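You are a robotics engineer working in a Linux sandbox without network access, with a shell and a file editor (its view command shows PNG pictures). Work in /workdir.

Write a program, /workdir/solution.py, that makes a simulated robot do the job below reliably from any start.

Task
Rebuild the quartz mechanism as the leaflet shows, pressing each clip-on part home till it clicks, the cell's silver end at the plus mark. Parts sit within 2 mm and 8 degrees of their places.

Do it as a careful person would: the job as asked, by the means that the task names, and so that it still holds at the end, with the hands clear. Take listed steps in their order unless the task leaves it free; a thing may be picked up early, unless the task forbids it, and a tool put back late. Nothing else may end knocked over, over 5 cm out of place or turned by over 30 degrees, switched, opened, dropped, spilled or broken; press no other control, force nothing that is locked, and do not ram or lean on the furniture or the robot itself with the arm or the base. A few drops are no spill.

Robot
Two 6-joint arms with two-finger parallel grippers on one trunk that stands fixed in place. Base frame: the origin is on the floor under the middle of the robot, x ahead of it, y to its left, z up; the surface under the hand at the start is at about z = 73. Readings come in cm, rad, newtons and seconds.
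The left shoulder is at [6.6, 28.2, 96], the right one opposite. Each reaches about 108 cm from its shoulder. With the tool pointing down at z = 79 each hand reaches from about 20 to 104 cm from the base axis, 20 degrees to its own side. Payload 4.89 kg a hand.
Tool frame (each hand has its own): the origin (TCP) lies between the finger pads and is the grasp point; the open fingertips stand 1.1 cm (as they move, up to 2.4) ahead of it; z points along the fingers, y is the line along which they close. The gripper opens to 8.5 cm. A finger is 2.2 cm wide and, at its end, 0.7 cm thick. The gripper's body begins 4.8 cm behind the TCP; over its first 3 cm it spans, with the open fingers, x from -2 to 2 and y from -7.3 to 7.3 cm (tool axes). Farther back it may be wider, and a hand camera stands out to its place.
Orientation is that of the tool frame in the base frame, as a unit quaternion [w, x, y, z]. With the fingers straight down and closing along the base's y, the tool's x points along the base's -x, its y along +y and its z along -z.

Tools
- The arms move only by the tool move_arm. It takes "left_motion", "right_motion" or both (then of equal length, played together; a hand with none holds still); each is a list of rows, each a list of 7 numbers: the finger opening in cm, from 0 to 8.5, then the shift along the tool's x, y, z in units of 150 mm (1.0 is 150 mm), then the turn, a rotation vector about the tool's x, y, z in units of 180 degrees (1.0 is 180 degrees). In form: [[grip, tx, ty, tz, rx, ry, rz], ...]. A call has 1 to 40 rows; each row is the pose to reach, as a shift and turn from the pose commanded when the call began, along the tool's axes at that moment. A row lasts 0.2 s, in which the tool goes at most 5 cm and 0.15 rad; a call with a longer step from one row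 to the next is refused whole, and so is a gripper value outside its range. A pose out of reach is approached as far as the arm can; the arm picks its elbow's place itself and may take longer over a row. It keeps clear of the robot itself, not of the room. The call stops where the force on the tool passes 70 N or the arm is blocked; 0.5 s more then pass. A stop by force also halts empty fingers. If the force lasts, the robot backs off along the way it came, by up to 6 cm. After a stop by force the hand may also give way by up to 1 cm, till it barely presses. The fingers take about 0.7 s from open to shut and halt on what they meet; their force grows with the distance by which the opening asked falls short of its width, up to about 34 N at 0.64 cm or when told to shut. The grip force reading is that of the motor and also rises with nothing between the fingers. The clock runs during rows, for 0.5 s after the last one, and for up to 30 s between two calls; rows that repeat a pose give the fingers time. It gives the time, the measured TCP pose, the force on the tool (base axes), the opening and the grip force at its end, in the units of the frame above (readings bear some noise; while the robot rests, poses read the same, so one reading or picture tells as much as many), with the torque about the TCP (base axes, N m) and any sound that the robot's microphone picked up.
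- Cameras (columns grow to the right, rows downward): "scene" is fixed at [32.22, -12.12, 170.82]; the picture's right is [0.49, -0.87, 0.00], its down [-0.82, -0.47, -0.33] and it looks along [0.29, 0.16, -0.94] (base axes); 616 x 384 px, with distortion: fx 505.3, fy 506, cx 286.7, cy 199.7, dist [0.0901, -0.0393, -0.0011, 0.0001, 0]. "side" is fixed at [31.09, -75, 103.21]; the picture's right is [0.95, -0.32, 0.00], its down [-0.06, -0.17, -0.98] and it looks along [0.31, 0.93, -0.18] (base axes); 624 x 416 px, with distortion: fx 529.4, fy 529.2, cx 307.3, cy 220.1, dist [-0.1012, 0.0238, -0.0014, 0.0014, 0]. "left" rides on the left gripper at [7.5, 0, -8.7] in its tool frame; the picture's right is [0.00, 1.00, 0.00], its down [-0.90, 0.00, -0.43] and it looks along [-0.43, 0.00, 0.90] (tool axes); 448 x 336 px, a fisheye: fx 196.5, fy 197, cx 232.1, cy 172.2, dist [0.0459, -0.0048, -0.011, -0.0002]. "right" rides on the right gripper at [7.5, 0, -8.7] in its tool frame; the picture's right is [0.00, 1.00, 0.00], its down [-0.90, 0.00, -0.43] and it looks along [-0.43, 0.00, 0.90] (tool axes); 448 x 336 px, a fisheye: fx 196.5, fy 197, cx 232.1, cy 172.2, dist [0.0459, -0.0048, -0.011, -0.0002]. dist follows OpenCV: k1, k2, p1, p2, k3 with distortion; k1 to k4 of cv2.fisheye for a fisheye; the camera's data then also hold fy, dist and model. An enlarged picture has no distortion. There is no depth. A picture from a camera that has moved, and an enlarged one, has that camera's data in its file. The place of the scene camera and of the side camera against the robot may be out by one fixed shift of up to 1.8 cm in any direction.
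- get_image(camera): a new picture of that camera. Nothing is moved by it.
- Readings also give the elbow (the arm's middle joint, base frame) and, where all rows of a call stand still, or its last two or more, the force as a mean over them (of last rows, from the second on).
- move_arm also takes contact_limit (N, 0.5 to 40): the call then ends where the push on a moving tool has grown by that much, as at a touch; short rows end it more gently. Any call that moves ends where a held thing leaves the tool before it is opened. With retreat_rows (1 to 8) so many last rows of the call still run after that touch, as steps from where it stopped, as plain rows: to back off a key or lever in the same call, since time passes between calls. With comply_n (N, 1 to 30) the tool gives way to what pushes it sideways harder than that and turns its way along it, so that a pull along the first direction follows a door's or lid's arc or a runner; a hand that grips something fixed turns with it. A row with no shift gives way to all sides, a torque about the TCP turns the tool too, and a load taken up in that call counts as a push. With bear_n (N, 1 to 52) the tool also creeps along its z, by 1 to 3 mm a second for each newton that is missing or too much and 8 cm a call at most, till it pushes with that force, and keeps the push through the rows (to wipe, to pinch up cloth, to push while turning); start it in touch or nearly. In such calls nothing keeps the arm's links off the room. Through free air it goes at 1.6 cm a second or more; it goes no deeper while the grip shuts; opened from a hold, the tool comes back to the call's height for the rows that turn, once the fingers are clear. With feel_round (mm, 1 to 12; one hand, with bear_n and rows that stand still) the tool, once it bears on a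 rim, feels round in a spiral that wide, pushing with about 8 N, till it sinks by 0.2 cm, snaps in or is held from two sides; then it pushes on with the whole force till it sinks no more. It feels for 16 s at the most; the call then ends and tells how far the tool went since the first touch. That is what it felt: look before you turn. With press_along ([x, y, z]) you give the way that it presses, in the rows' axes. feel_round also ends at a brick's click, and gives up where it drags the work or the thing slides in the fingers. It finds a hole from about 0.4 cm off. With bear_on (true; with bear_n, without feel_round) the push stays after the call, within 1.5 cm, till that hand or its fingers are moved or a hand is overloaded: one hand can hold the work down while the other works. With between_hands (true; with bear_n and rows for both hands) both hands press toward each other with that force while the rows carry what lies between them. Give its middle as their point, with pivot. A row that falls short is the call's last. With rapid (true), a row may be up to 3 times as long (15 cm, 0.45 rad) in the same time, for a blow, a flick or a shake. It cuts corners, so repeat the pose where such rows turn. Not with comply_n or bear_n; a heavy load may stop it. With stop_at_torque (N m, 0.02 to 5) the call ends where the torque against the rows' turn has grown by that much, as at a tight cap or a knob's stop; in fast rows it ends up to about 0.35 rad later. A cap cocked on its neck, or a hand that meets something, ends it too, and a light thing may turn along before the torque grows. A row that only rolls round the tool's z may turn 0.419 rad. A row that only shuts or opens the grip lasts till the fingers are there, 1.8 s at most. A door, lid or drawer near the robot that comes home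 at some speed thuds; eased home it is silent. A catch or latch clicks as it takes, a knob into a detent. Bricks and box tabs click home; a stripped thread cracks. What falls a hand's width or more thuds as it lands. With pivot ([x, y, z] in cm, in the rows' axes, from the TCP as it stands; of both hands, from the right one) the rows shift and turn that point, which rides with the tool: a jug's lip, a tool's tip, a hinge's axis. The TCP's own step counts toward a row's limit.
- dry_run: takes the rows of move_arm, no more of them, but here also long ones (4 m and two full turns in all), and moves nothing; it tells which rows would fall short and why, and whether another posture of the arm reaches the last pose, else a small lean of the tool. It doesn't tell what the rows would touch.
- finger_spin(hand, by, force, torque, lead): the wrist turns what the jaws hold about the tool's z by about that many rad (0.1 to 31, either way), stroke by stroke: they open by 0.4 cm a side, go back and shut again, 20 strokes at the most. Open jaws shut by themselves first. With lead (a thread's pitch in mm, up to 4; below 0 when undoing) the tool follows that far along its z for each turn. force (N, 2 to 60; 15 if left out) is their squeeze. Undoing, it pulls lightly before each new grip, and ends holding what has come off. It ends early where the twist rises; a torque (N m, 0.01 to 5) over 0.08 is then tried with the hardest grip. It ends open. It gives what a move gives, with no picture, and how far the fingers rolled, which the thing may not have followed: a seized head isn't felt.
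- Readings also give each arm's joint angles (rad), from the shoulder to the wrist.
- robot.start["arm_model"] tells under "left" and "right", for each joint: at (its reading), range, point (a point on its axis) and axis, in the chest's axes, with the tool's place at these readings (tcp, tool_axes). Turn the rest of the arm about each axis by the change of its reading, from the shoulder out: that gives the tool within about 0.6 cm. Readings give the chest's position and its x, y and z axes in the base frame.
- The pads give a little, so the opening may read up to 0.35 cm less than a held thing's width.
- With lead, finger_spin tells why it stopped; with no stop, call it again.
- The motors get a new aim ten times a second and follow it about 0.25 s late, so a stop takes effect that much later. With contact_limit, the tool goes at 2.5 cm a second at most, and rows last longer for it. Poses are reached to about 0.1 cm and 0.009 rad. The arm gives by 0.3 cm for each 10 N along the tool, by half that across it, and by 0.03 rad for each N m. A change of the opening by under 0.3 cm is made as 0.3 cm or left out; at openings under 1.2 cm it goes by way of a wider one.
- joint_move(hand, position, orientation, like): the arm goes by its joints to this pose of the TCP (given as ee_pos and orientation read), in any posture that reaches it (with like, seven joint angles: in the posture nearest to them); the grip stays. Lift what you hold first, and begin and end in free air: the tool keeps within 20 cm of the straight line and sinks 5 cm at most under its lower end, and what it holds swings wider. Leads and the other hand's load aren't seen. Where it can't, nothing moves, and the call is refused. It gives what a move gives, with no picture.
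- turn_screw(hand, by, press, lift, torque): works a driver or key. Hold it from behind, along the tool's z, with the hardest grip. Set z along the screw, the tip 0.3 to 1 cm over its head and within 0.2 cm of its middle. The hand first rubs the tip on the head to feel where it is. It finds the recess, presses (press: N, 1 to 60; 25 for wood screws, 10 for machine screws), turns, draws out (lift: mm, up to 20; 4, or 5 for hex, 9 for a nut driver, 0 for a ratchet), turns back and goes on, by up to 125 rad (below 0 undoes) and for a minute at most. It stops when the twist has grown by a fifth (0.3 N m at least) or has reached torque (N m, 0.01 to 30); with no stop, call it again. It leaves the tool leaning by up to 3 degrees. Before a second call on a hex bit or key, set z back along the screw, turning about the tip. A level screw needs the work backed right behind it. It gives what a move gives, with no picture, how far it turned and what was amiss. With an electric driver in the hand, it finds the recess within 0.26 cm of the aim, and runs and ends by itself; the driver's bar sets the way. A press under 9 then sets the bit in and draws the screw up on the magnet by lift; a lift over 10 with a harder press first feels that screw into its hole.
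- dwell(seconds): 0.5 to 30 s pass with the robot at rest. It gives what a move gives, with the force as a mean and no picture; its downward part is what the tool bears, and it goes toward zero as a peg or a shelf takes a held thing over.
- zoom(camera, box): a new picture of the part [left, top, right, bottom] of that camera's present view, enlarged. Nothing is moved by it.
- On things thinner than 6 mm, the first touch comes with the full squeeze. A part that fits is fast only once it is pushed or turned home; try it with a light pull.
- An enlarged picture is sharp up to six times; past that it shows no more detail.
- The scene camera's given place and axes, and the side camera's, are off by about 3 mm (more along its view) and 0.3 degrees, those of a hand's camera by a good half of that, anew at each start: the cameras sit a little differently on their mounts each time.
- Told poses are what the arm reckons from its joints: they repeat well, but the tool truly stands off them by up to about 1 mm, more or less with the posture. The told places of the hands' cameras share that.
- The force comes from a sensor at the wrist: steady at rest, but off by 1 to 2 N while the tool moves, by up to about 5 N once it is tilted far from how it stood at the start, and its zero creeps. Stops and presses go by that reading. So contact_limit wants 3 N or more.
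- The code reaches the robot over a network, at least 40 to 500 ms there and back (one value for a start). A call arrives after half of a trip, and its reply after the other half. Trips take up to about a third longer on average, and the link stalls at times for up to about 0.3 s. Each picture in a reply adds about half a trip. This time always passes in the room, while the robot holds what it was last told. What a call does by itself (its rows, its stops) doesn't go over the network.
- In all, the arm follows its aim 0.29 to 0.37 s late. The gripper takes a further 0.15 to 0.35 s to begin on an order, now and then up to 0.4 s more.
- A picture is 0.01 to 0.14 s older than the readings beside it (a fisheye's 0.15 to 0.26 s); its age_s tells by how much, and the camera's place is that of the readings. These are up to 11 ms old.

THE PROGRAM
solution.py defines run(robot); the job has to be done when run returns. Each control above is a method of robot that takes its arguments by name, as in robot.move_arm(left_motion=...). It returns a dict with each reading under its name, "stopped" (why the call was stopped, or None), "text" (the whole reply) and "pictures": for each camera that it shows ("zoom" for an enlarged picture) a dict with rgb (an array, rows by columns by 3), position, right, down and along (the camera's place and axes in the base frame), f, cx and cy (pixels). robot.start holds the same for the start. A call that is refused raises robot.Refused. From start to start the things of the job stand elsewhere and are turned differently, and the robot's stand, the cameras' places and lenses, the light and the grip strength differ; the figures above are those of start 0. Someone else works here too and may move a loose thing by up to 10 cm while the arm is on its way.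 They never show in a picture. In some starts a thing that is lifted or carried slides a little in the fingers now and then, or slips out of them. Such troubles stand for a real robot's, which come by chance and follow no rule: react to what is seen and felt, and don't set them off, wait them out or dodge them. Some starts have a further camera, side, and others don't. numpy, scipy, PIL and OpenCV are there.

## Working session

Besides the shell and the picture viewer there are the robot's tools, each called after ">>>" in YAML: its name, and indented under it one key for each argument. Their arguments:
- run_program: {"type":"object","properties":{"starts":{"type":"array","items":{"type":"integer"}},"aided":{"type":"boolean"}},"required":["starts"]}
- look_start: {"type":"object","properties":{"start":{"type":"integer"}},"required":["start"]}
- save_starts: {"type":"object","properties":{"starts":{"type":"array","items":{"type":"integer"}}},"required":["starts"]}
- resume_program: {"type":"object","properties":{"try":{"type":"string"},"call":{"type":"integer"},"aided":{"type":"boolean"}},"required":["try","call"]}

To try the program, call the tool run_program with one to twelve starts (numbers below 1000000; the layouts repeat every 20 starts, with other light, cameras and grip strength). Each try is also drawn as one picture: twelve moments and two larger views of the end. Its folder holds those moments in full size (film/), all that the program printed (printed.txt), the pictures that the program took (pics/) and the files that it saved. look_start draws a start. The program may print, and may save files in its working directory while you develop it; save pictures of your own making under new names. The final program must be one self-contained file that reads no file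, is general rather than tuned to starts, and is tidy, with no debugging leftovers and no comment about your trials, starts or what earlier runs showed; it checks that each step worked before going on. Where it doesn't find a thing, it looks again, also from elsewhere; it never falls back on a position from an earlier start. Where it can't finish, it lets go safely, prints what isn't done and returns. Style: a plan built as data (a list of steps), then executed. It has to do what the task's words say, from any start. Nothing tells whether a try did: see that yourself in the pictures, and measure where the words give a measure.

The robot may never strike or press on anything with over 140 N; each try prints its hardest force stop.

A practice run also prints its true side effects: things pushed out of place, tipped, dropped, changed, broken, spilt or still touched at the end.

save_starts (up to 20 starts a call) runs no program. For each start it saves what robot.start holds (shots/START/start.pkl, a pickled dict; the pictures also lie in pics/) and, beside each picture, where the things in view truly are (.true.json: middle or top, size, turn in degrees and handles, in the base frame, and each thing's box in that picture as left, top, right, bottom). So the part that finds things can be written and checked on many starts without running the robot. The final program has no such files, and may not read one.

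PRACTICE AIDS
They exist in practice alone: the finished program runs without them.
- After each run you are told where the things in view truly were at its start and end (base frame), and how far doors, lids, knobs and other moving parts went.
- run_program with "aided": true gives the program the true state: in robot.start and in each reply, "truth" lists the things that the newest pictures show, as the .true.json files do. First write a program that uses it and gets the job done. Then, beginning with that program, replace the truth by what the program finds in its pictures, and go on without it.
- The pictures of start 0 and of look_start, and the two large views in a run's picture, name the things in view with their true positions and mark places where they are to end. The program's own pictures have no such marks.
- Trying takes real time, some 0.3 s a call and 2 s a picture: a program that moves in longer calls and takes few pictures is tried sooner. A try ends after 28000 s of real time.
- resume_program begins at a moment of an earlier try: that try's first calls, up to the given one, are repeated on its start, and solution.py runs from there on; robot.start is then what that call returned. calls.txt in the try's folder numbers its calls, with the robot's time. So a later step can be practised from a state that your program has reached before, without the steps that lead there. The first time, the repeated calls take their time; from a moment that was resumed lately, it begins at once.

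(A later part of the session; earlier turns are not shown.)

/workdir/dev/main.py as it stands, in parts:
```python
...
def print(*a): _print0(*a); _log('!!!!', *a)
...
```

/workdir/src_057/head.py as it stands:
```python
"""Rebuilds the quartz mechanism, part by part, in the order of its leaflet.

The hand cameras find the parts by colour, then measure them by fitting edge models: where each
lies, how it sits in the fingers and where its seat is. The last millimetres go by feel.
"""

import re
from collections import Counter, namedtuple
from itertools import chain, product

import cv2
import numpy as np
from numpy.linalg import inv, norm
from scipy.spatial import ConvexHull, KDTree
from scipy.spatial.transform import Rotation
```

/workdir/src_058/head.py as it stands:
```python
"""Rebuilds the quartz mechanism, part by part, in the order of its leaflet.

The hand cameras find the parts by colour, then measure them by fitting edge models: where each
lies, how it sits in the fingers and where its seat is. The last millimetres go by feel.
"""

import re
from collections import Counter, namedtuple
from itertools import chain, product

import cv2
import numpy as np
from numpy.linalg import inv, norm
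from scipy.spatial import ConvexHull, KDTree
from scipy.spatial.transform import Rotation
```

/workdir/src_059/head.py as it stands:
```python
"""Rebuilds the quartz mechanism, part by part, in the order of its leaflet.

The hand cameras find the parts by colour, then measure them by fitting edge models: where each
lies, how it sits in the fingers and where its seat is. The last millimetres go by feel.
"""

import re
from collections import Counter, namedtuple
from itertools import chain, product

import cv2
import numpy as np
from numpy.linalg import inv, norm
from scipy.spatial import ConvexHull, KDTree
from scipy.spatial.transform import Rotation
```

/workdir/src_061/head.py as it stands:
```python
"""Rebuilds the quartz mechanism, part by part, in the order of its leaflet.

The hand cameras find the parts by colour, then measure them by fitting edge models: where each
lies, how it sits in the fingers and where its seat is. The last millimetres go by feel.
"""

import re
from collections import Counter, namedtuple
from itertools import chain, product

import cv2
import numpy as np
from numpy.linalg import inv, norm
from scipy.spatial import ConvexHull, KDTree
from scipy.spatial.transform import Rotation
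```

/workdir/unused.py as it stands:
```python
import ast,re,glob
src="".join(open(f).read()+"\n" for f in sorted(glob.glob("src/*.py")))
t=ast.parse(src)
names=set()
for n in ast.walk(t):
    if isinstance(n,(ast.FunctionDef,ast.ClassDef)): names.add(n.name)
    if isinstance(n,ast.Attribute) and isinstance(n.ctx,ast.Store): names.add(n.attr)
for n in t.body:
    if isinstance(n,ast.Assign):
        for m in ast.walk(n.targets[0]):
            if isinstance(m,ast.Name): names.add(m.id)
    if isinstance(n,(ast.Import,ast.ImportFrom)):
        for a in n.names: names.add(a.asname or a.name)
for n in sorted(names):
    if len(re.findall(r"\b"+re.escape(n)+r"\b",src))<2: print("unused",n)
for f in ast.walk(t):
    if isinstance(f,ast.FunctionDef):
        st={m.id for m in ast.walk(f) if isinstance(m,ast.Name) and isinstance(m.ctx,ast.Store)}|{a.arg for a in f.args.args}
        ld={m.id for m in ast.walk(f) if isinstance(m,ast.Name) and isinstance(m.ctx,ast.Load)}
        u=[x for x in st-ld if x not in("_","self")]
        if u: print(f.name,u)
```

```bash
cd /workdir && cat build.py; ls dev; ls runs/061_start109 runs/062_start9
```

```text
"""build.py [dev files...]: solution.py from src (+ dev wrappers)"""
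import sys, glob
parts=['src/head.py']+sorted(glob.glob('src/?_*.py'))+['dev/%s.py'%a for a in sys.argv[1:]]
text=open(parts[0]).read()+''.join('\n\n'+open(p).read() for p in parts[1:])
compile(text,'solution.py','exec'); open('solution.py','w').write(text); print(len(text.splitlines()),'lines')
e1.py
e10.py
e2.py
e3.py
e4.py
e5.py
e6.py
e7.py
e8.py
e9.py
f1.py
f2.py
f3.py
f4.py
f5.py
main.py
t1.py
t2.py
t3.py
t4.py
t5.py
t6.py
t7.py
t8.py
trace.py
runs/061_start109:
calls.txt
film
film.png
pics
printed.txt
solution.py

runs/062_start9:
calls.txt
chg104.png
chg121.png
chg152.png
chg43.png
chg63.png
chg85.png
ck102.pkl
ck119.pkl
ck28.pkl
ck41.pkl
ck61.pkl
film
film.png
fits.pkl
log.txt
pics
printed.txt
solution.py
views.pkl
```

```bash
cd /workdir && for r in 062_start10 062_start13 052_start18 049_start0; do echo == $r; grep -A9 -E "GRASP bridge plate.*w 7.60 op 8.50 usual True grounded True" runs/$r/log.txt | cut -c1-170 | grep -E "GRASP|con3|g0.00|n3 g8.50  "; done; python3 - <<'E'
import numpy as np
td=lambda g: np.sqrt(5.715 ** 2 - (g / 2 - 0.575) ** 2) - 3.236
for g in (8.5,8.1,7.6,6.78,5.88,3.9,3.0,2.26,1.36,0): print(g, round(td(g),3))
E
```

```text
== 062_start10
   GRASP bridge plate merit 2.49 w 7.60 op 8.50 usual True grounded True light False at [57.38 -5.14 74.48] head -139 pitch 0 roll 0 lay 0.15 0s
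 c72 t170 r n3 g8.50  -> [57.43, -5.16, 80.61] gap 8.51 F [0.1, 0.1, 0.2] 
 c75 t175 r n3 g8.50  -> [57.45, -5.12, 75.81] gap 8.51 F [-0.09, 0.3, 0.71] 
 c77 t177 r n1 g8.50 con3.0 -> [57.36, -5.12, 74.1] gap 8.51 F [0.0, 0.0, 0.9] 
 c78 t179 r n2 g0.00  -> [57.42, -5.12, 74.41] gap 7.59 F [-0.63, -0.51, 6.35] 
 c79 t180 r n3 g0.00  -> [57.39, -5.14, 76.59] gap 7.59 F [-0.2, 0.2, -0.2] 
   GRASP bridge plate merit 2.49 w 7.60 op 8.50 usual True grounded True light False at [53.23 -1.35 74.48] head -178 pitch 0 roll 0 lay 0.15 0s
 c158 t402 r n3 g8.50  -> [53.28, -1.29, 75.77] gap 8.48 F [-0.04, 0.44, 0.42] 
 c160 t405 r n1 g8.50 con3.0 -> [53.23, -1.42, 74.15] gap 8.48 F [-0.5, 0.5, 0.8] 
 c161 t410 r n2 g0.00  -> [53.32, -1.4, 75.37] gap 0.36 F [-3.94, -3.71, 25.6] 
   GRASP bridge plate merit 2.49 w 7.60 op 8.50 usual True grounded True light False at [50.12  6.16 74.48] head -179 pitch 0 roll 0 lay 0.15 0s
 c181 t483 r n3 g8.50  -> [50.12, 6.12, 75.76] gap 8.48 F [-0.34, 0.46, 0.68] 
 c183 t485 r n1 g8.50 con3.0 -> [50.15, 6.14, 74.14] gap 8.48 F [-0.1, 0.3, 0.6] 
 c184 t487 r n2 g0.00  -> [50.16, 6.19, 74.42] gap 7.59 F [-0.76, -0.53, 6.38] 
 c185 t489 r n3 g0.00  -> [50.04, 6.21, 76.65] gap 7.59 F [-0.3, 0.4, -0.8] 
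== 062_start13
   GRASP bridge plate merit 2.49 w 7.60 op 8.50 usual True grounded True light False at [54.66  2.39 74.48] head 0 pitch -0 roll 0 lay 0.15 0s
 c119 t310 r n3 g8.50  -> [54.68, 2.37, 75.8] gap 8.51 F [0.62, 0.07, 0.65] 
 c121 t312 r n1 g8.50 con3.0 -> [54.69, 2.39, 74.14] gap 8.51 F [0.4, -0.1, 0.7] 
 c122 t314 r n2 g0.00  -> [54.68, 2.39, 74.49] gap 7.59 F [-0.6, -0.92, 6.34] 
 c123 t316 r n3 g0.00  -> [54.69, 2.4, 76.63] gap 7.59 F [0.1, -0.1, 0.0] 
   GRASP bridge plate merit 2.49 w 7.60 op 8.50 usual True grounded True light False at [52.54  1.71 74.48] head -142 pitch 0 roll 0 lay 0.15 0s
 c158 t420 r n3 g8.50  -> [52.48, 1.69, 75.76] gap 8.51 F [0.4, 0.36, 0.69] 
 c160 t422 r n1 g8.50 con3.0 -> [52.48, 1.7, 74.21] gap 8.51 F [0.1, 0.4, 0.6] 
 c161 t425 r n2 g0.00  -> [52.46, 1.71, 74.47] gap 7.59 F [-2.29, 0.45, 6.95] 
 c162 t426 r n3 g0.00  -> [52.53, 1.63, 76.66] gap 7.59 F [0.3, 0.0, 0.2] 
== 052_start18
   GRASP bridge plate merit 2.49 w 7.60 op 8.50 usual True grounded True light False at [64.12 -7.19 74.48] head -96 pitch 0 roll 0 lay 0.15 0s
 c612 t1551 r n3 g8.50  -> [64.17, -7.2, 75.84] gap 8.48 F [-1.4, 1.88, 0.49] 
 c614 t1554 r n1 g8.50 con3.0 -> [64.08, -7.22, 74.15] gap 8.48 F [-1.1, 1.2, -0.2] 
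 c615 t1557 r n2 g0.00  -> [64.1, -7.13, 74.45] gap 7.6 F [-3.36, 2.14, 6.81] 
 c616 t1559 r n3 g0.00  -> [64.07, -7.14, 76.59] gap 7.6 F [-1.4, 1.9, -0.8] 
== 049_start0
   GRASP bridge plate merit 2.49 w 7.60 op 8.50 usual True grounded True light False at [68.48 24.52 74.48] head 156 pitch 0 roll -0 lay 0.15 0s
 c212 t607 l n3 g8.50  -> [68.49, 24.5, 75.75] gap 8.53 F [0.13, -0.48, 0.89] 
 c214 t610 l n1 g8.50 con3.0 -> [68.49, 24.48, 74.13] gap 8.53 F [0.4, -0.1, 1.2] 
 c215 t613 l n2 g0.00  -> [68.48, 24.41, 74.54] gap 7.62 F [-1.76, -0.45, 7.79] 
 c216 t615 l n3 g0.00  -> [68.52, 24.48, 76.61] gap 7.62 F [0.2, -0.2, 0.1] 
8.5 1.141
8.1 1.301
7.6 1.482
6.78 1.738
5.88 1.967
3.9 2.311
3.0 2.404
2.26 2.452
1.36 2.478
0 2.45
```

```bash
cd /workdir && python3 build.py && python3 unused.py; awk 'length > 120' solution.py | wc -l; grep -n -i -E "print\(|open\(|truth|pickle|debug|TODO|trial|run 0|start [0-9]" solution.py; python3 -m pyflakes solution.py 2>/dev/null; rm -rf src_063; cp -r src src_063; cp solution.py final_063.py
```

```text
2290 lines
unused run
edges ['eye']
hides ['eye']
keep_to ['image']
survey ['views']
back_up ['name']
0
731:        """Through free air by way of these poses. At a rest the readings are taken as the truth."""
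2272:            print(f"{action} ({subject}): {trouble}")
2290:    print("Not fitted: " + ", ".join(left) if left else "The mechanism is rebuilt.")
```

>>> run_program:
  starts: [112,113,114,116,117,118,119,120,121,122,123,124]

```text
start 112: the program ran to its end; ended at 925 s after 436 calls; force stops 0; side effects: none; picture: runs/063_start112/film.png
truly, at the start (base frame, cm): stator plate middle [68.0, -21.5, 75.0], turned -83.0 degrees; copper coil middle [60.4, -12.2, 75.5], turned -83.0 degrees; rotor middle [59.9, 38.3, 73.9], turned 68.0 degrees; white gear middle [46.0, 13.7, 73.8], turned 24.0 degrees; yellow gear middle [55.3, 35.5, 73.7], turned -117.0 degrees; blue gear middle [62.0, 24.9, 75.5], turned -97.0 degrees; red gear middle [60.8, 14.0, 75.4], turned -97.0 degrees; green gear middle [55.8, 20.1, 75.4], turned -97.0 degrees; circuit card middle [60.8, -17.4, 74.9], turned -83.0 degrees; bridge plate middle [66.6, -13.9, 75.0], turned -83.0 degrees; gold contact middle [61.7, -23.0, 74.9], turned -83.0 degrees; silver contact middle [62.2, -27.2, 74.9], turned -83.0 degrees; smoky cover middle [45.1, -14.2, 74.1], turned 64.0 degrees; setting wheel middle [79.8, -21.2, 73.6], turned 111.0 degrees; hanger plate middle [68.2, -26.6, 75.0], turned -83.0 degrees; red cell middle [53.8, -11.2, 74.7], turned -119.0 degrees
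truly, at the end (base frame, cm): stator plate middle [62.5, 6.0, 74.6], turned -91.0 degrees; copper coil middle [62.5, 6.7, 75.2], turned -91.0 degrees; rotor middle [61.5, 5.5, 75.4], turned 111.0 degrees; white gear middle [62.7, 4.5, 75.6], turned -60.0 degrees; yellow gear middle [61.7, 3.1, 75.7], turned -81.0 degrees; blue gear middle [62.8, 1.8, 75.8], turned -56.0 degrees; red gear middle [61.4, 0.5, 75.9], turned -57.0 degrees; green gear middle [63.7, -0.1, 75.9], turned -155.0 degrees; circuit card middle [64.5, 3.5, 75.5], turned -90.0 degrees; bridge plate middle [62.0, 2.2, 76.6], turned -90.0 degrees; gold contact middle [67.4, 0.1, 75.4], turned -90.0 degrees; silver contact middle [67.4, 5.5, 75.4], turned -90.0 degrees; smoky cover middle [62.2, 2.8, 76.0], turned -90.0 degrees; setting wheel middle [63.7, -0.1, 77.7], turned 102.0 degrees; hanger plate middle [70.4, 2.8, 74.6], turned -89.0 degrees; red cell middle [67.4, 2.8, 75.8], turned -90.0 degrees
The mechanism is rebuilt.

start 113: the program ran to its end; ended at 742 s after 436 calls; force stops 0; side effects: none; picture: runs/063_start113/film.png
truly, at the start (base frame, cm): stator plate middle [73.4, -17.2, 75.0], turned -97.0 degrees; copper coil middle [68.2, -6.4, 75.5], turned -97.0 degrees; rotor middle [64.7, 17.7, 73.9], turned -140.0 degrees; white gear middle [57.4, 40.2, 73.8], turned 138.0 degrees; yellow gear middle [51.8, 16.9, 73.7], turned -142.0 degrees; blue gear middle [74.6, 35.7, 75.5], turned -105.0 degrees; red gear middle [71.7, 25.1, 75.4], turned -105.0 degrees; green gear middle [67.7, 31.9, 75.4], turned -105.0 degrees; circuit card middle [67.4, -11.5, 74.9], turned -97.0 degrees; bridge plate middle [73.8, -9.5, 75.0], turned -97.0 degrees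; gold contact middle [66.9, -17.1, 74.9], turned -97.0 degrees; silver contact middle [66.4, -21.4, 74.9], turned -97.0 degrees; smoky cover middle [49.9, -18.8, 74.1], turned -62.0 degrees; setting wheel middle [56.8, 12.6, 73.6], turned 17.0 degrees; hanger plate middle [72.4, -22.2, 75.0], turned -97.0 degrees; red cell middle [67.1, -0.7, 73.7], turned -177.0 degrees
truly, at the end (base frame, cm): stator plate middle [67.5, 10.9, 74.6], turned -90.0 degrees; copper coil middle [67.5, 11.7, 75.2], turned -90.0 degrees; rotor middle [66.5, 10.4, 75.4], turned -77.0 degrees; white gear middle [67.7, 9.4, 75.6], turned 90.0 degrees; yellow gear middle [66.7, 8.0, 75.7], turned -90.0 degrees; blue gear middle [67.7, 6.8, 75.8], turned -79.0 degrees; red gear middle [66.5, 5.4, 75.9], turned -78.0 degrees; green gear middle [68.7, 4.9, 75.9], turned -178.0 degrees; circuit card middle [69.5, 8.4, 75.5], turned -90.0 degrees; bridge plate middle [67.0, 7.1, 76.6], turned -90.0 degrees; gold contact middle [72.4, 5.1, 75.4], turned -90.0 degrees; silver contact middle [72.4, 10.4, 75.4], turned -90.0 degrees; smoky cover middle [67.2, 7.7, 76.0], turned -90.0 degrees; setting wheel middle [68.7, 4.8, 77.7], turned 37.0 degrees; hanger plate middle [75.4, 7.7, 74.6], turned -90.0 degrees; red cell middle [72.4, 7.7, 75.8], turned -90.0 degrees
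The mechanism is rebuilt.

start 114: the program ran to its end; ended at 683 s after 421 calls; force stops 0; side effects: none; picture: runs/063_start114/film.png
truly, at the start (base frame, cm): stator plate middle [61.3, -13.2, 75.0], turned -91.0 degrees; copper coil middle [55.1, -2.9, 75.5], turned -91.0 degrees; rotor middle [66.3, 34.2, 73.9], turned 71.0 degrees; white gear middle [45.8, 35.8, 73.8], turned 18.0 degrees; yellow gear middle [69.7, 24.2, 73.7], turned 25.0 degrees; blue gear middle [58.7, 39.5, 75.5], turned -95.0 degrees; red gear middle [57.7, 28.6, 75.4], turned -95.0 degrees; green gear middle [52.7, 34.6, 75.4], turned -95.0 degrees; circuit card middle [54.8, -8.1, 74.9], turned -91.0 degrees; bridge plate middle [61.0, -5.5, 75.0], turned -91.0 degrees; gold contact middle [54.9, -13.8, 74.9], turned -91.0 degrees; silver contact middle [54.8, -18.0, 74.9], turned -91.0 degrees; smoky cover middle [41.4, 7.9, 74.1], turned 142.0 degrees; setting wheel middle [50.4, 7.2, 73.6], turned -151.0 degrees; hanger plate middle [60.9, -18.3, 75.0], turned -91.0 degrees; red cell middle [40.7, -7.3, 73.7], turned -11.0 degrees
truly, at the end (base frame, cm): stator plate middle [57.6, 15.8, 74.6], turned -90.0 degrees; copper coil middle [57.6, 16.6, 75.2], turned -90.0 degrees; rotor middle [56.6, 15.4, 75.4], turned 113.0 degrees; white gear middle [57.8, 14.4, 75.6], turned -28.0 degrees; yellow gear middle [56.8, 13.0, 75.7], turned 60.0 degrees; blue gear middle [57.9, 11.7, 75.8], turned -80.0 degrees; red gear middle [56.5, 10.4, 75.9], turned -67.0 degrees; green gear middle [58.7, 9.8, 75.9], turned 180.0 degrees; circuit card middle [59.6, 13.4, 75.5], turned -90.0 degrees; bridge plate middle [57.0, 12.1, 76.6], turned -90.0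 degrees; gold contact middle [62.4, 10.1, 75.4], turned -90.0 degrees; silver contact middle [62.4, 15.4, 75.4], turned -90.0 degrees; smoky cover middle [57.3, 12.7, 76.0], turned -90.0 degrees; setting wheel middle [58.7, 9.8, 77.7], turned -131.0 degrees; hanger plate middle [65.5, 12.7, 74.6], turned -90.0 degrees; red cell middle [62.4, 12.7, 75.8], turned -90.0 degrees
The mechanism is rebuilt.

start 116: the program ran to its end; ended at 932 s after 480 calls; force stops 0; side effects: none; picture: runs/063_start116/film.png
truly, at the start (base frame, cm): stator plate middle [76.8, -18.3, 75.0], turned -95.0 degrees; copper coil middle [71.4, -7.6, 75.5], turned -95.0 degrees; rotor middle [59.4, 31.2, 73.9], turned -110.0 degrees; white gear middle [60.0, 8.0, 73.8], turned 77.0 degrees; yellow gear middle [53.0, 21.0, 73.7], turned -143.0 degrees; blue gear middle [81.9, 28.6, 75.5], turned -76.0 degrees; red gear middle [84.6, 17.9, 75.4], turned -76.0 degrees; green gear middle [77.9, 21.8, 75.4], turned -76.0 degrees; circuit card middle [70.7, -12.8, 74.9], turned -95.0 degrees; bridge plate middle [77.1, -10.6, 75.0], turned -95.0 degrees; gold contact middle [70.4, -18.4, 74.9], turned -95.0 degrees; silver contact middle [70.0, -22.6, 74.9], turned -95.0 degrees; smoky cover middle [63.2, 20.7, 74.1], turned 74.0 degrees; setting wheel middle [88.3, -22.9, 73.6], turned 113.0 degrees; hanger plate middle [76.0, -23.3, 75.0], turned -95.0 degrees; red cell middle [57.4, -5.0, 73.7], turned 176.0 degrees
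truly, at the end (base frame, cm): stator plate middle [72.6, 5.9, 74.6], turned -89.0 degrees; copper coil middle [72.6, 6.6, 75.2], turned -90.0 degrees; rotor middle [71.5, 5.4, 75.4], turned -70.0 degrees; white gear middle [72.7, 4.4, 75.6], turned -102.0 degrees; yellow gear middle [71.7, 3.0, 75.7], turned -87.0 degrees; blue gear middle [72.8, 1.7, 75.8], turned -43.0 degrees; red gear middle [71.5, 0.4, 75.9], turned -37.0 degrees; green gear middle [73.7, -0.2, 75.9], turned -136.0 degrees; circuit card middle [74.5, 3.4, 75.5], turned -90.0 degrees; bridge plate middle [72.0, 2.1, 76.6], turned -90.0 degrees; gold contact middle [77.4, 0.1, 75.4], turned -90.0 degrees; silver contact middle [77.4, 5.4, 75.4], turned -90.0 degrees; smoky cover middle [72.2, 2.7, 76.0], turned -90.0 degrees; setting wheel middle [73.7, -0.2, 77.7], turned 113.0 degrees; hanger plate middle [80.4, 2.7, 74.6], turned -90.0 degrees; red cell middle [77.4, 2.7, 75.8], turned -90.0 degrees
take (white gear): stopped in row 3 (left hand): the held thing left the tool; the commanded pose is now the measured one
take (gold contact): stopped in row 3 (right hand): the held thing left the tool; the commanded pose is now the measured one
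The mechanism is rebuilt.

start 117: the program ran to its end; ended at 877 s after 542 calls; force stops 0; side effects: none; picture: runs/063_start117/film.png
truly, at the start (base frame, cm): stator plate middle [56.0, -30.6, 75.0], turned -90.0 degrees; copper coil middle [49.6, -20.4, 75.5], turned -90.0 degrees; rotor middle [32.8, -3.9, 73.9], turned -74.0 degrees; white gear middle [61.3, 14.0, 73.8], turned 153.0 degrees; yellow gear middle [38.9, 21.5, 73.7], turned 131.0 degrees; blue gear middle [46.6, 14.6, 75.5], turned -90.0 degrees; red gear middle [46.6, 3.6, 75.4], turned -90.0 degrees; green gear middle [41.0, 9.1, 75.4], turned -90.0 degrees; circuit card middle [49.4, -25.6, 74.9], turned -90.0 degrees; bridge plate middle [55.6, -22.8, 75.0], turned -90.0 degrees; gold contact middle [49.6, -31.3, 74.9], turned -90.0 degrees; silver contact middle [49.6, -35.5, 74.9], turned -90.0 degrees; smoky cover middle [38.2, -8.7, 74.1], turned -120.0 degrees; setting wheel middle [61.2, -20.2, 73.6], turned -121.0 degrees; hanger plate middle [55.7, -35.6, 75.0], turned -90.0 degrees; red cell middle [36.0, -26.9, 73.7], turned 28.0 degrees
truly, at the end (base frame, cm): stator plate middle [52.5, -4.1, 74.6], turned -89.0 degrees; copper coil middle [52.5, -3.4, 75.2], turned -89.0 degrees; rotor middle [51.5, -4.6, 75.4], turned -72.0 degrees; white gear middle [52.7, -5.6, 75.6], turned 129.0 degrees; yellow gear middle [51.7, -7.0, 75.7], turned -172.0 degrees; blue gear middle [52.8, -8.2, 75.8], turned -177.0 degrees; red gear middle [51.5, -9.6, 75.9], turned -99.0 degrees; green gear middle [53.7, -10.2, 75.9], turned 180.0 degrees; circuit card middle [54.5, -6.6, 75.5], turned -90.0 degrees; bridge plate middle [52.0, -7.9, 76.6],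 turned -90.0 degrees; gold contact middle [57.4, -9.9, 75.4], turned -90.0 degrees; silver contact middle [57.4, -4.6, 75.4], turned -90.0 degrees; smoky cover middle [52.2, -7.3, 76.0], turned -90.0 degrees; setting wheel middle [53.7, -10.2, 77.7], turned -130.0 degrees; hanger plate middle [60.4, -7.3, 74.6], turned -90.0 degrees; red cell middle [57.4, -7.3, 75.8], turned -90.0 degrees
take (blue gear): the blue gear is not in the fingers
take (blue gear): stopped in row 3 (left hand): the held thing left the tool; the commanded pose is now the measured one
examine (blue gear): stopped in row 9 (left hand): the held thing left the tool; the commanded pose is now the measured one
take (blue gear): stopped in row 3 (left hand): the held thing left the tool; the commanded pose is now the measured one
The mechanism is rebuilt.

start 118: the program ran to its end; ended at 1027 s after 490 calls; force stops 0; side effects: none; picture: runs/063_start118/film.png
truly, at the start (base frame, cm): stator plate middle [72.9, -22.8, 75.0], turned -88.0 degrees; copper coil middle [66.1, -12.8, 75.5], turned -88.0 degrees; rotor middle [81.9, -4.4, 73.9], turned -144.0 degrees; white gear middle [57.2, 16.1, 73.8], turned 23.0 degrees; yellow gear middle [79.7, 15.2, 73.7], turned 143.0 degrees; blue gear middle [75.6, 33.3, 75.5], turned -92.0 degrees; red gear middle [75.2, 22.3, 75.4], turned -92.0 degrees; green gear middle [69.8, 28.0, 75.4], turned -92.0 degrees; circuit card middle [66.1, -18.0, 74.9], turned -88.0 degrees; bridge plate middle [72.1, -15.1, 75.0], turned -88.0 degrees; gold contact middle [66.5, -23.7, 74.9], turned -88.0 degrees; silver contact middle [66.6, -27.9, 74.9], turned -88.0 degrees; smoky cover middle [58.3, 1.9, 74.1], turned -129.0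 degrees; setting wheel middle [83.6, -17.3, 73.6], turned 155.0 degrees; hanger plate middle [72.7, -27.8, 75.0], turned -88.0 degrees; red cell middle [54.4, -10.6, 73.7], turned 54.0 degrees
truly, at the end (base frame, cm): stator plate middle [72.5, 6.0, 74.6], turned -90.0 degrees; copper coil middle [72.5, 6.7, 75.2], turned -90.0 degrees; rotor middle [71.5, 5.5, 75.4], turned -112.0 degrees; white gear middle [72.7, 4.4, 75.6], turned -60.0 degrees; yellow gear middle [71.7, 3.0, 75.7], turned 41.0 degrees; blue gear middle [72.8, 1.8, 75.8], turned -63.0 degrees; red gear middle [71.4, 0.5, 75.9], turned -51.0 degrees; green gear middle [73.7, -0.2, 75.9], turned -162.0 degrees; circuit card middle [74.5, 3.5, 75.5], turned -90.0 degrees; bridge plate middle [72.0, 2.2, 76.6], turned -91.0 degrees; gold contact middle [77.4, 0.1, 75.4], turned -90.0 degrees; silver contact middle [77.4, 5.4, 75.4], turned -90.0 degrees; smoky cover middle [72.2, 2.8, 76.0], turned -90.0 degrees; setting wheel middle [73.7, -0.1, 77.7], turned 145.0 degrees; hanger plate middle [80.4, 2.8, 74.6], turned -90.0 degrees; red cell middle [77.4, 2.7, 75.8], turned -90.0 degrees
examine (circuit card): stopped in row 4 (right hand): the held thing left the tool; the commanded pose is now the measured one
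take (yellow gear): the yellow gear is not in the fingers
The mechanism is rebuilt.

start 119: the program ran to its end; ended at 770 s after 434 calls; force stops 0; side effects: none; picture: runs/063_start119/film.png
truly, at the start (base frame, cm): stator plate middle [60.6, -17.2, 75.0], turned -101.0 degrees; copper coil middle [56.3, -6.0, 75.5], turned -101.0 degrees; rotor middle [37.6, 18.5, 73.9], turned 31.0 degrees; white gear middle [65.0, 37.7, 73.8], turned 148.0 degrees; yellow gear middle [47.0, 29.4, 73.7], turned -86.0 degrees; blue gear middle [68.3, 30.0, 75.5], turned -103.0 degrees; red gear middle [65.9, 19.3, 75.4], turned -103.0 degrees; green gear middle [61.7, 25.9, 75.4], turned -103.0 degrees; circuit card middle [55.0, -11.1, 74.9], turned -101.0 degrees; bridge plate middle [61.6, -9.5, 75.0], turned -101.0 degrees; gold contact middle [54.1, -16.6, 74.9], turned -101.0 degrees; silver contact middle [53.3, -20.8, 74.9], turned -101.0 degrees; smoky cover middle [44.2, 17.6, 74.1], turned 101.0 degrees; setting wheel middle [38.6, -2.7, 73.6], turned 2.0 degrees; hanger plate middle [59.2, -22.1, 75.0], turned -101.0 degrees; red cell middle [46.5, -18.3, 74.7], turned 109.0 degrees
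truly, at the end (base frame, cm): stator plate middle [57.6, 10.9, 74.6], turned -90.0 degrees; copper coil middle [57.6, 11.6, 75.2], turned -90.0 degrees; white gear middle [57.8, 9.4, 75.6], turned 93.0 degrees; yellow gear middle [56.8, 8.0, 75.7], turned -45.0 degrees; blue gear middle [57.8, 6.7, 75.8], turned -76.0 degrees; red gear middle [56.5, 5.4, 75.9], turned -60.0 degrees; green gear middle [58.7, 4.8, 75.9], turned 180.0 degrees; circuit card middle [59.6, 8.4, 75.5], turned -90.0 degrees; bridge plate middle [57.0, 7.1, 76.6], turned -90.0 degrees; gold contact middle [62.4, 5.1, 75.4], turned -90.0 degrees; silver contact middle [62.4, 10.4, 75.4], turned -90.0 degrees; smoky cover middle [57.3, 7.7, 76.0], turned -90.0 degrees; setting wheel middle [58.7, 4.8, 77.7], turned 42.0 degrees; hanger plate middle [65.5, 7.7, 74.6], turned -90.0 degrees; red cell middle [62.4, 7.7, 75.8], turned -90.0 degrees; dust blower middle [52.1, -59.0, 77.4], turned -90.0 degrees
The mechanism is rebuilt.

start 120: the program ran to its end; ended at 749 s after 443 calls; force stops 0; side effects: none; picture: runs/063_start120/film.png
truly, at the start (base frame, cm): stator plate middle [68.3, -16.7, 75.0], turned -89.0 degrees; copper coil middle [61.8, -6.7, 75.5], turned -89.0 degrees; rotor middle [56.8, 2.9, 73.9], turned -164.0 degrees; white gear middle [57.9, -0.3, 73.8], turned 29.0 degrees; yellow gear middle [67.0, 23.9, 73.7], turned 88.0 degrees; blue gear middle [55.5, 31.6, 75.5], turned -72.0 degrees; red gear middle [58.9, 21.1, 75.4], turned -72.0 degrees; green gear middle [51.9, 24.6, 75.4], turned -72.0 degrees; circuit card middle [61.6, -11.9, 74.9], turned -89.0 degrees; bridge plate middle [67.7, -9.0, 75.0], turned -89.0 degrees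; gold contact middle [61.9, -17.5, 74.9], turned -89.0 degrees; silver contact middle [62.0, -21.8, 74.9], turned -89.0 degrees; smoky cover middle [50.6, 6.2, 74.1], turned -99.0 degrees; setting wheel middle [81.7, -17.5, 73.6], turned 29.0 degrees; hanger plate middle [68.1, -21.8, 75.0], turned -89.0 degrees; red cell middle [42.0, 6.0, 73.7], turned -36.0 degrees
truly, at the end (base frame, cm): stator plate middle [62.6, 10.9, 74.6], turned -90.0 degrees; copper coil middle [62.6, 11.6, 75.2], turned -90.0 degrees; rotor middle [61.6, 10.4, 75.4], turned -117.0 degrees; white gear middle [62.8, 9.4, 75.6], turned 21.0 degrees; yellow gear middle [61.8, 8.0, 75.7], turned 127.0 degrees; blue gear middle [62.8, 6.8, 75.8], turned -38.0 degrees; red gear middle [61.5, 5.5, 75.9], turned -34.0 degrees; green gear middle [63.8, 4.9, 75.9], turned -140.0 degrees; circuit card middle [64.6, 8.4, 75.5], turned -90.0 degrees; bridge plate middle [62.0, 7.1, 76.6], turned -90.0 degrees; gold contact middle [67.4, 5.1, 75.4], turned -90.0 degrees; silver contact middle [67.4, 10.4, 75.4], turned -90.0 degrees; smoky cover middle [62.3, 7.7, 76.0], turned -90.0 degrees; setting wheel middle [63.7, 4.8, 77.7], turned 99.0 degrees; hanger plate middle [70.5, 7.7, 74.6], turned -90.0 degrees; red cell middle [67.4, 7.7, 75.8], turned -90.0 degrees
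The mechanism is rebuilt.

start 121: the program ran to its end; ended at 702 s after 423 calls; force stops 0; side effects: none; picture: runs/063_start121/film.png
truly, at the start (base frame, cm): stator plate middle [59.0, -20.4, 75.0], turned -83.0 degrees; copper coil middle [51.4, -11.0, 75.5], turned -83.0 degrees; rotor middle [34.6, -2.2, 73.9], turned 129.0 degrees; white gear middle [38.4, 17.0, 73.8], turned 54.0 degrees; yellow gear middle [58.3, 18.9, 73.7], turned 177.0 degrees; blue gear middle [52.4, 28.8, 75.5], turned -90.0 degrees; red gear middle [52.4, 17.8, 75.4], turned -90.0 degrees; green gear middle [46.8, 23.3, 75.4], turned -90.0 degrees; circuit card middle [51.8, -16.2, 74.9], turned -83.0 degrees; bridge plate middle [57.6, -12.7, 75.0], turned -83.0 degrees; gold contact middle [52.7, -21.8, 74.9], turned -83.0 degrees; silver contact middle [53.2, -26.1, 74.9], turned -83.0 degrees; smoky cover middle [42.3, 37.5, 74.1], turned 173.0 degrees; setting wheel middle [36.7, -26.9, 73.6], turned -72.0 degrees; hanger plate middle [59.2, -25.4, 75.0], turned -83.0 degrees; red cell middle [35.7, -10.0, 73.7], turned -31.0 degrees
truly, at the end (base frame, cm): stator plate middle [52.6, 5.9, 74.6], turned -90.0 degrees; copper coil middle [52.5, 6.6, 75.2], turned -90.0 degrees; rotor middle [51.5, 5.4, 75.4], turned 125.0 degrees; white gear middle [52.7, 4.4, 75.6], turned 30.0 degrees; yellow gear middle [51.7, 3.0, 75.7], turned -126.0 degrees; blue gear middle [52.8, 1.7, 75.8], turned -60.0 degrees; red gear middle [51.5, 0.4, 75.9], turned -50.0 degrees; green gear middle [53.7, -0.2, 75.9], turned -150.0 degrees; circuit card middle [54.5, 3.4, 75.5], turned -90.0 degrees; bridge plate middle [52.0, 2.1, 76.6], turned -90.0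 degrees; gold contact middle [57.4, 0.1, 75.4], turned -90.0 degrees; silver contact middle [57.4, 5.4, 75.4], turned -90.0 degrees; smoky cover middle [52.2, 2.7, 76.0], turned -90.0 degrees; setting wheel middle [53.7, -0.2, 77.7], turned -72.0 degrees; hanger plate middle [60.4, 2.7, 74.6], turned -91.0 degrees; red cell middle [57.4, 2.7, 75.8], turned -90.0 degrees
The mechanism is rebuilt.

start 122: the program ran to its end; ended at 779 s after 430 calls; force stops 0; side effects: none; picture: runs/063_start122/film.png
truly, at the start (base frame, cm): stator plate middle [53.0, -21.4, 75.0], turned -89.0 degrees; copper coil middle [46.4, -11.4, 75.5], turned -89.0 degrees; rotor middle [44.8, -3.9, 73.9], turned -10.0 degrees; white gear middle [37.0, 10.5, 73.8], turned -54.0 degrees; yellow gear middle [60.9, 26.9, 73.7], turned -63.0 degrees; blue gear middle [46.6, 29.5, 75.5], turned -91.0 degrees; red gear middle [46.5, 18.5, 75.4], turned -91.0 degrees; green gear middle [41.0, 24.0, 75.4], turned -91.0 degrees; circuit card middle [46.2, -16.6, 74.9], turned -89.0 degrees; bridge plate middle [52.3, -13.7, 75.0], turned -89.0 degrees; gold contact middle [46.6, -22.2, 74.9], turned -89.0 degrees; silver contact middle [46.7, -26.5, 74.9], turned -89.0 degrees; smoky cover middle [34.7, -1.8, 74.1], turned -90.0 degrees; setting wheel middle [59.9, -8.2, 73.6], turned 77.0 degrees; hanger plate middle [52.8, -26.5, 75.0], turned -89.0 degrees; red cell middle [33.8, -20.9, 73.7], turned -44.0 degrees
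truly, at the end (base frame, cm): stator plate middle [52.5, 5.9, 74.6], turned -90.0 degrees; copper coil middle [52.5, 6.7, 75.2], turned -90.0 degrees; rotor middle [51.5, 5.4, 75.4], turned 8.0 degrees; white gear middle [52.7, 4.4, 75.6], turned -138.0 degrees; yellow gear middle [51.7, 3.0, 75.7], turned -34.0 degrees; blue gear middle [52.8, 1.7, 75.8], turned -60.0 degrees; red gear middle [51.5, 0.4, 75.9], turned -49.0 degrees; green gear middle [53.7, -0.2, 75.9], turned -150.0 degrees; circuit card middle [54.5, 3.4, 75.5], turned -90.0 degrees; bridge plate middle [52.0, 2.1, 76.6], turned -90.0 degrees; gold contact middle [57.4, 0.1, 75.4], turned -90.0 degrees; silver contact middle [57.4, 5.4, 75.4], turned -90.0 degrees; smoky cover middle [52.2, 2.7, 76.0], turned -90.0 degrees; setting wheel middle [53.7, -0.2, 77.7], turned 58.0 degrees; hanger plate middle [60.4, 2.7, 74.6], turned -90.0 degrees; red cell middle [57.4, 2.7, 75.8], turned -90.0 degrees
The mechanism is rebuilt.

start 123: the program ran to its end; ended at 717 s after 431 calls; force stops 0; side effects: none; picture: runs/063_start123/film.png
truly, at the start (base frame, cm): stator plate middle [71.8, -19.5, 75.0], turned -101.0 degrees; copper coil middle [67.4, -8.4, 75.5], turned -101.0 degrees; rotor middle [53.1, 20.8, 73.9], turned 33.0 degrees; white gear middle [74.7, 2.7, 73.8], turned -53.0 degrees; yellow gear middle [68.2, 26.7, 73.7], turned 118.0 degrees; blue gear middle [62.4, 28.8, 75.5], turned -90.0 degrees; red gear middle [62.4, 17.8, 75.4], turned -90.0 degrees; green gear middle [56.8, 23.3, 75.4], turned -90.0 degrees; circuit card middle [66.2, -13.4, 74.9], turned -101.0 degrees; bridge plate middle [72.8, -11.8, 75.0], turned -101.0 degrees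; gold contact middle [65.4, -19.0, 74.9], turned -101.0 degrees; silver contact middle [64.6, -23.2, 74.9], turned -101.0 degrees; smoky cover middle [47.7, -10.4, 74.1], turned 177.0 degrees; setting wheel middle [44.5, 9.7, 73.6], turned -17.0 degrees; hanger plate middle [70.6, -24.4, 75.0], turned -101.0 degrees; red cell middle [61.9, -27.5, 74.3], turned 91.0 degrees
truly, at the end (base frame, cm): stator plate middle [62.6, 6.0, 74.6], turned -90.0 degrees; copper coil middle [62.6, 6.7, 75.2], turned -90.0 degrees; rotor middle [61.6, 5.5, 75.4], turned 84.0 degrees; white gear middle [62.7, 4.5, 75.6], turned -108.0 degrees; yellow gear middle [61.7, 3.1, 75.7], turned 151.0 degrees; blue gear middle [62.8, 1.8, 75.8], turned -60.0 degrees; red gear middle [61.5, 0.5, 75.9], turned -48.0 degrees; green gear middle [63.7, -0.1, 75.9], turned -150.0 degrees; circuit card middle [64.5, 3.5, 75.5], turned -90.0 degrees; bridge plate middle [62.0, 2.2, 76.6], turned -90.0 degrees; gold contact middle [67.4, 0.1, 75.4], turned -90.0 degrees; silver contact middle [67.4, 5.4, 75.4], turned -90.0 degrees; smoky cover middle [62.2, 2.8, 76.0], turned -90.0 degrees; setting wheel middle [63.7, -0.1, 77.7], turned -57.0 degrees; hanger plate middle [70.4, 2.8, 74.6], turned -90.0 degrees; red cell middle [67.4, 2.8, 75.8], turned -90.0 degrees
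The mechanism is rebuilt.

start 124: the program ran to its end; ended at 732 s after 432 calls; force stops 0; side effects: none; picture: runs/063_start124/film.png
truly, at the start (base frame, cm): stator plate middle [57.1, -16.6, 75.0], turned -83.0 degrees; copper coil middle [49.5, -7.3, 75.5], turned -83.0 degrees; rotor middle [61.9, 9.6, 73.9], turned 100.0 degrees; white gear middle [64.4, 20.3, 73.8], turned 177.0 degrees; yellow gear middle [31.7, 10.0, 73.7], turned -169.0 degrees; blue gear middle [55.8, 39.4, 75.5], turned -81.0 degrees; red gear middle [57.6, 28.5, 75.4], turned -81.0 degrees; green gear middle [51.2, 33.1, 75.4], turned -81.0 degrees; circuit card middle [49.9, -12.5, 74.9], turned -83.0 degrees; bridge plate middle [55.7, -8.9, 75.0], turned -83.0 degrees; gold contact middle [50.8, -18.1, 74.9], turned -83.0 degrees; silver contact middle [51.3, -22.3, 74.9], turned -83.0 degrees; smoky cover middle [39.2, 20.9, 74.1], turned -54.0 degrees; setting wheel middle [38.9, -0.4, 73.6], turned 146.0 degrees; hanger plate middle [57.4, -21.6, 75.0], turned -83.0 degrees; red cell middle [34.7, -16.6, 73.7], turned 45.0 degrees
truly, at the end (base frame, cm): stator plate middle [52.5, 10.9, 74.6], turned -90.0 degrees; copper coil middle [52.5, 11.6, 75.2], turned -90.0 degrees; rotor middle [51.5, 10.4, 75.4], turned 154.0 degrees; white gear middle [52.7, 9.4, 75.6], turned 150.0 degrees; yellow gear middle [51.7, 8.0, 75.7], turned -90.0 degrees; blue gear middle [52.8, 6.7, 75.8], turned -60.0 degrees; red gear middle [51.5, 5.4, 75.9], turned -50.0 degrees; green gear middle [53.7, 4.8, 75.9], turned -160.0 degrees; circuit card middle [54.5, 8.4, 75.5], turned -90.0 degrees; bridge plate middle [52.0, 7.1, 76.6], turned -90.0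 degrees; gold contact middle [57.4, 5.1, 75.4], turned -90.0 degrees; silver contact middle [57.4, 10.4, 75.4], turned -90.0 degrees; smoky cover middle [52.2, 7.7, 76.0], turned -90.0 degrees; setting wheel middle [53.7, 4.8, 77.7], turned -174.0 degrees; hanger plate middle [60.4, 7.7, 74.6], turned -90.0 degrees; red cell middle [57.4, 7.7, 75.8], turned -90.0 degrees
The mechanism is rebuilt.
```

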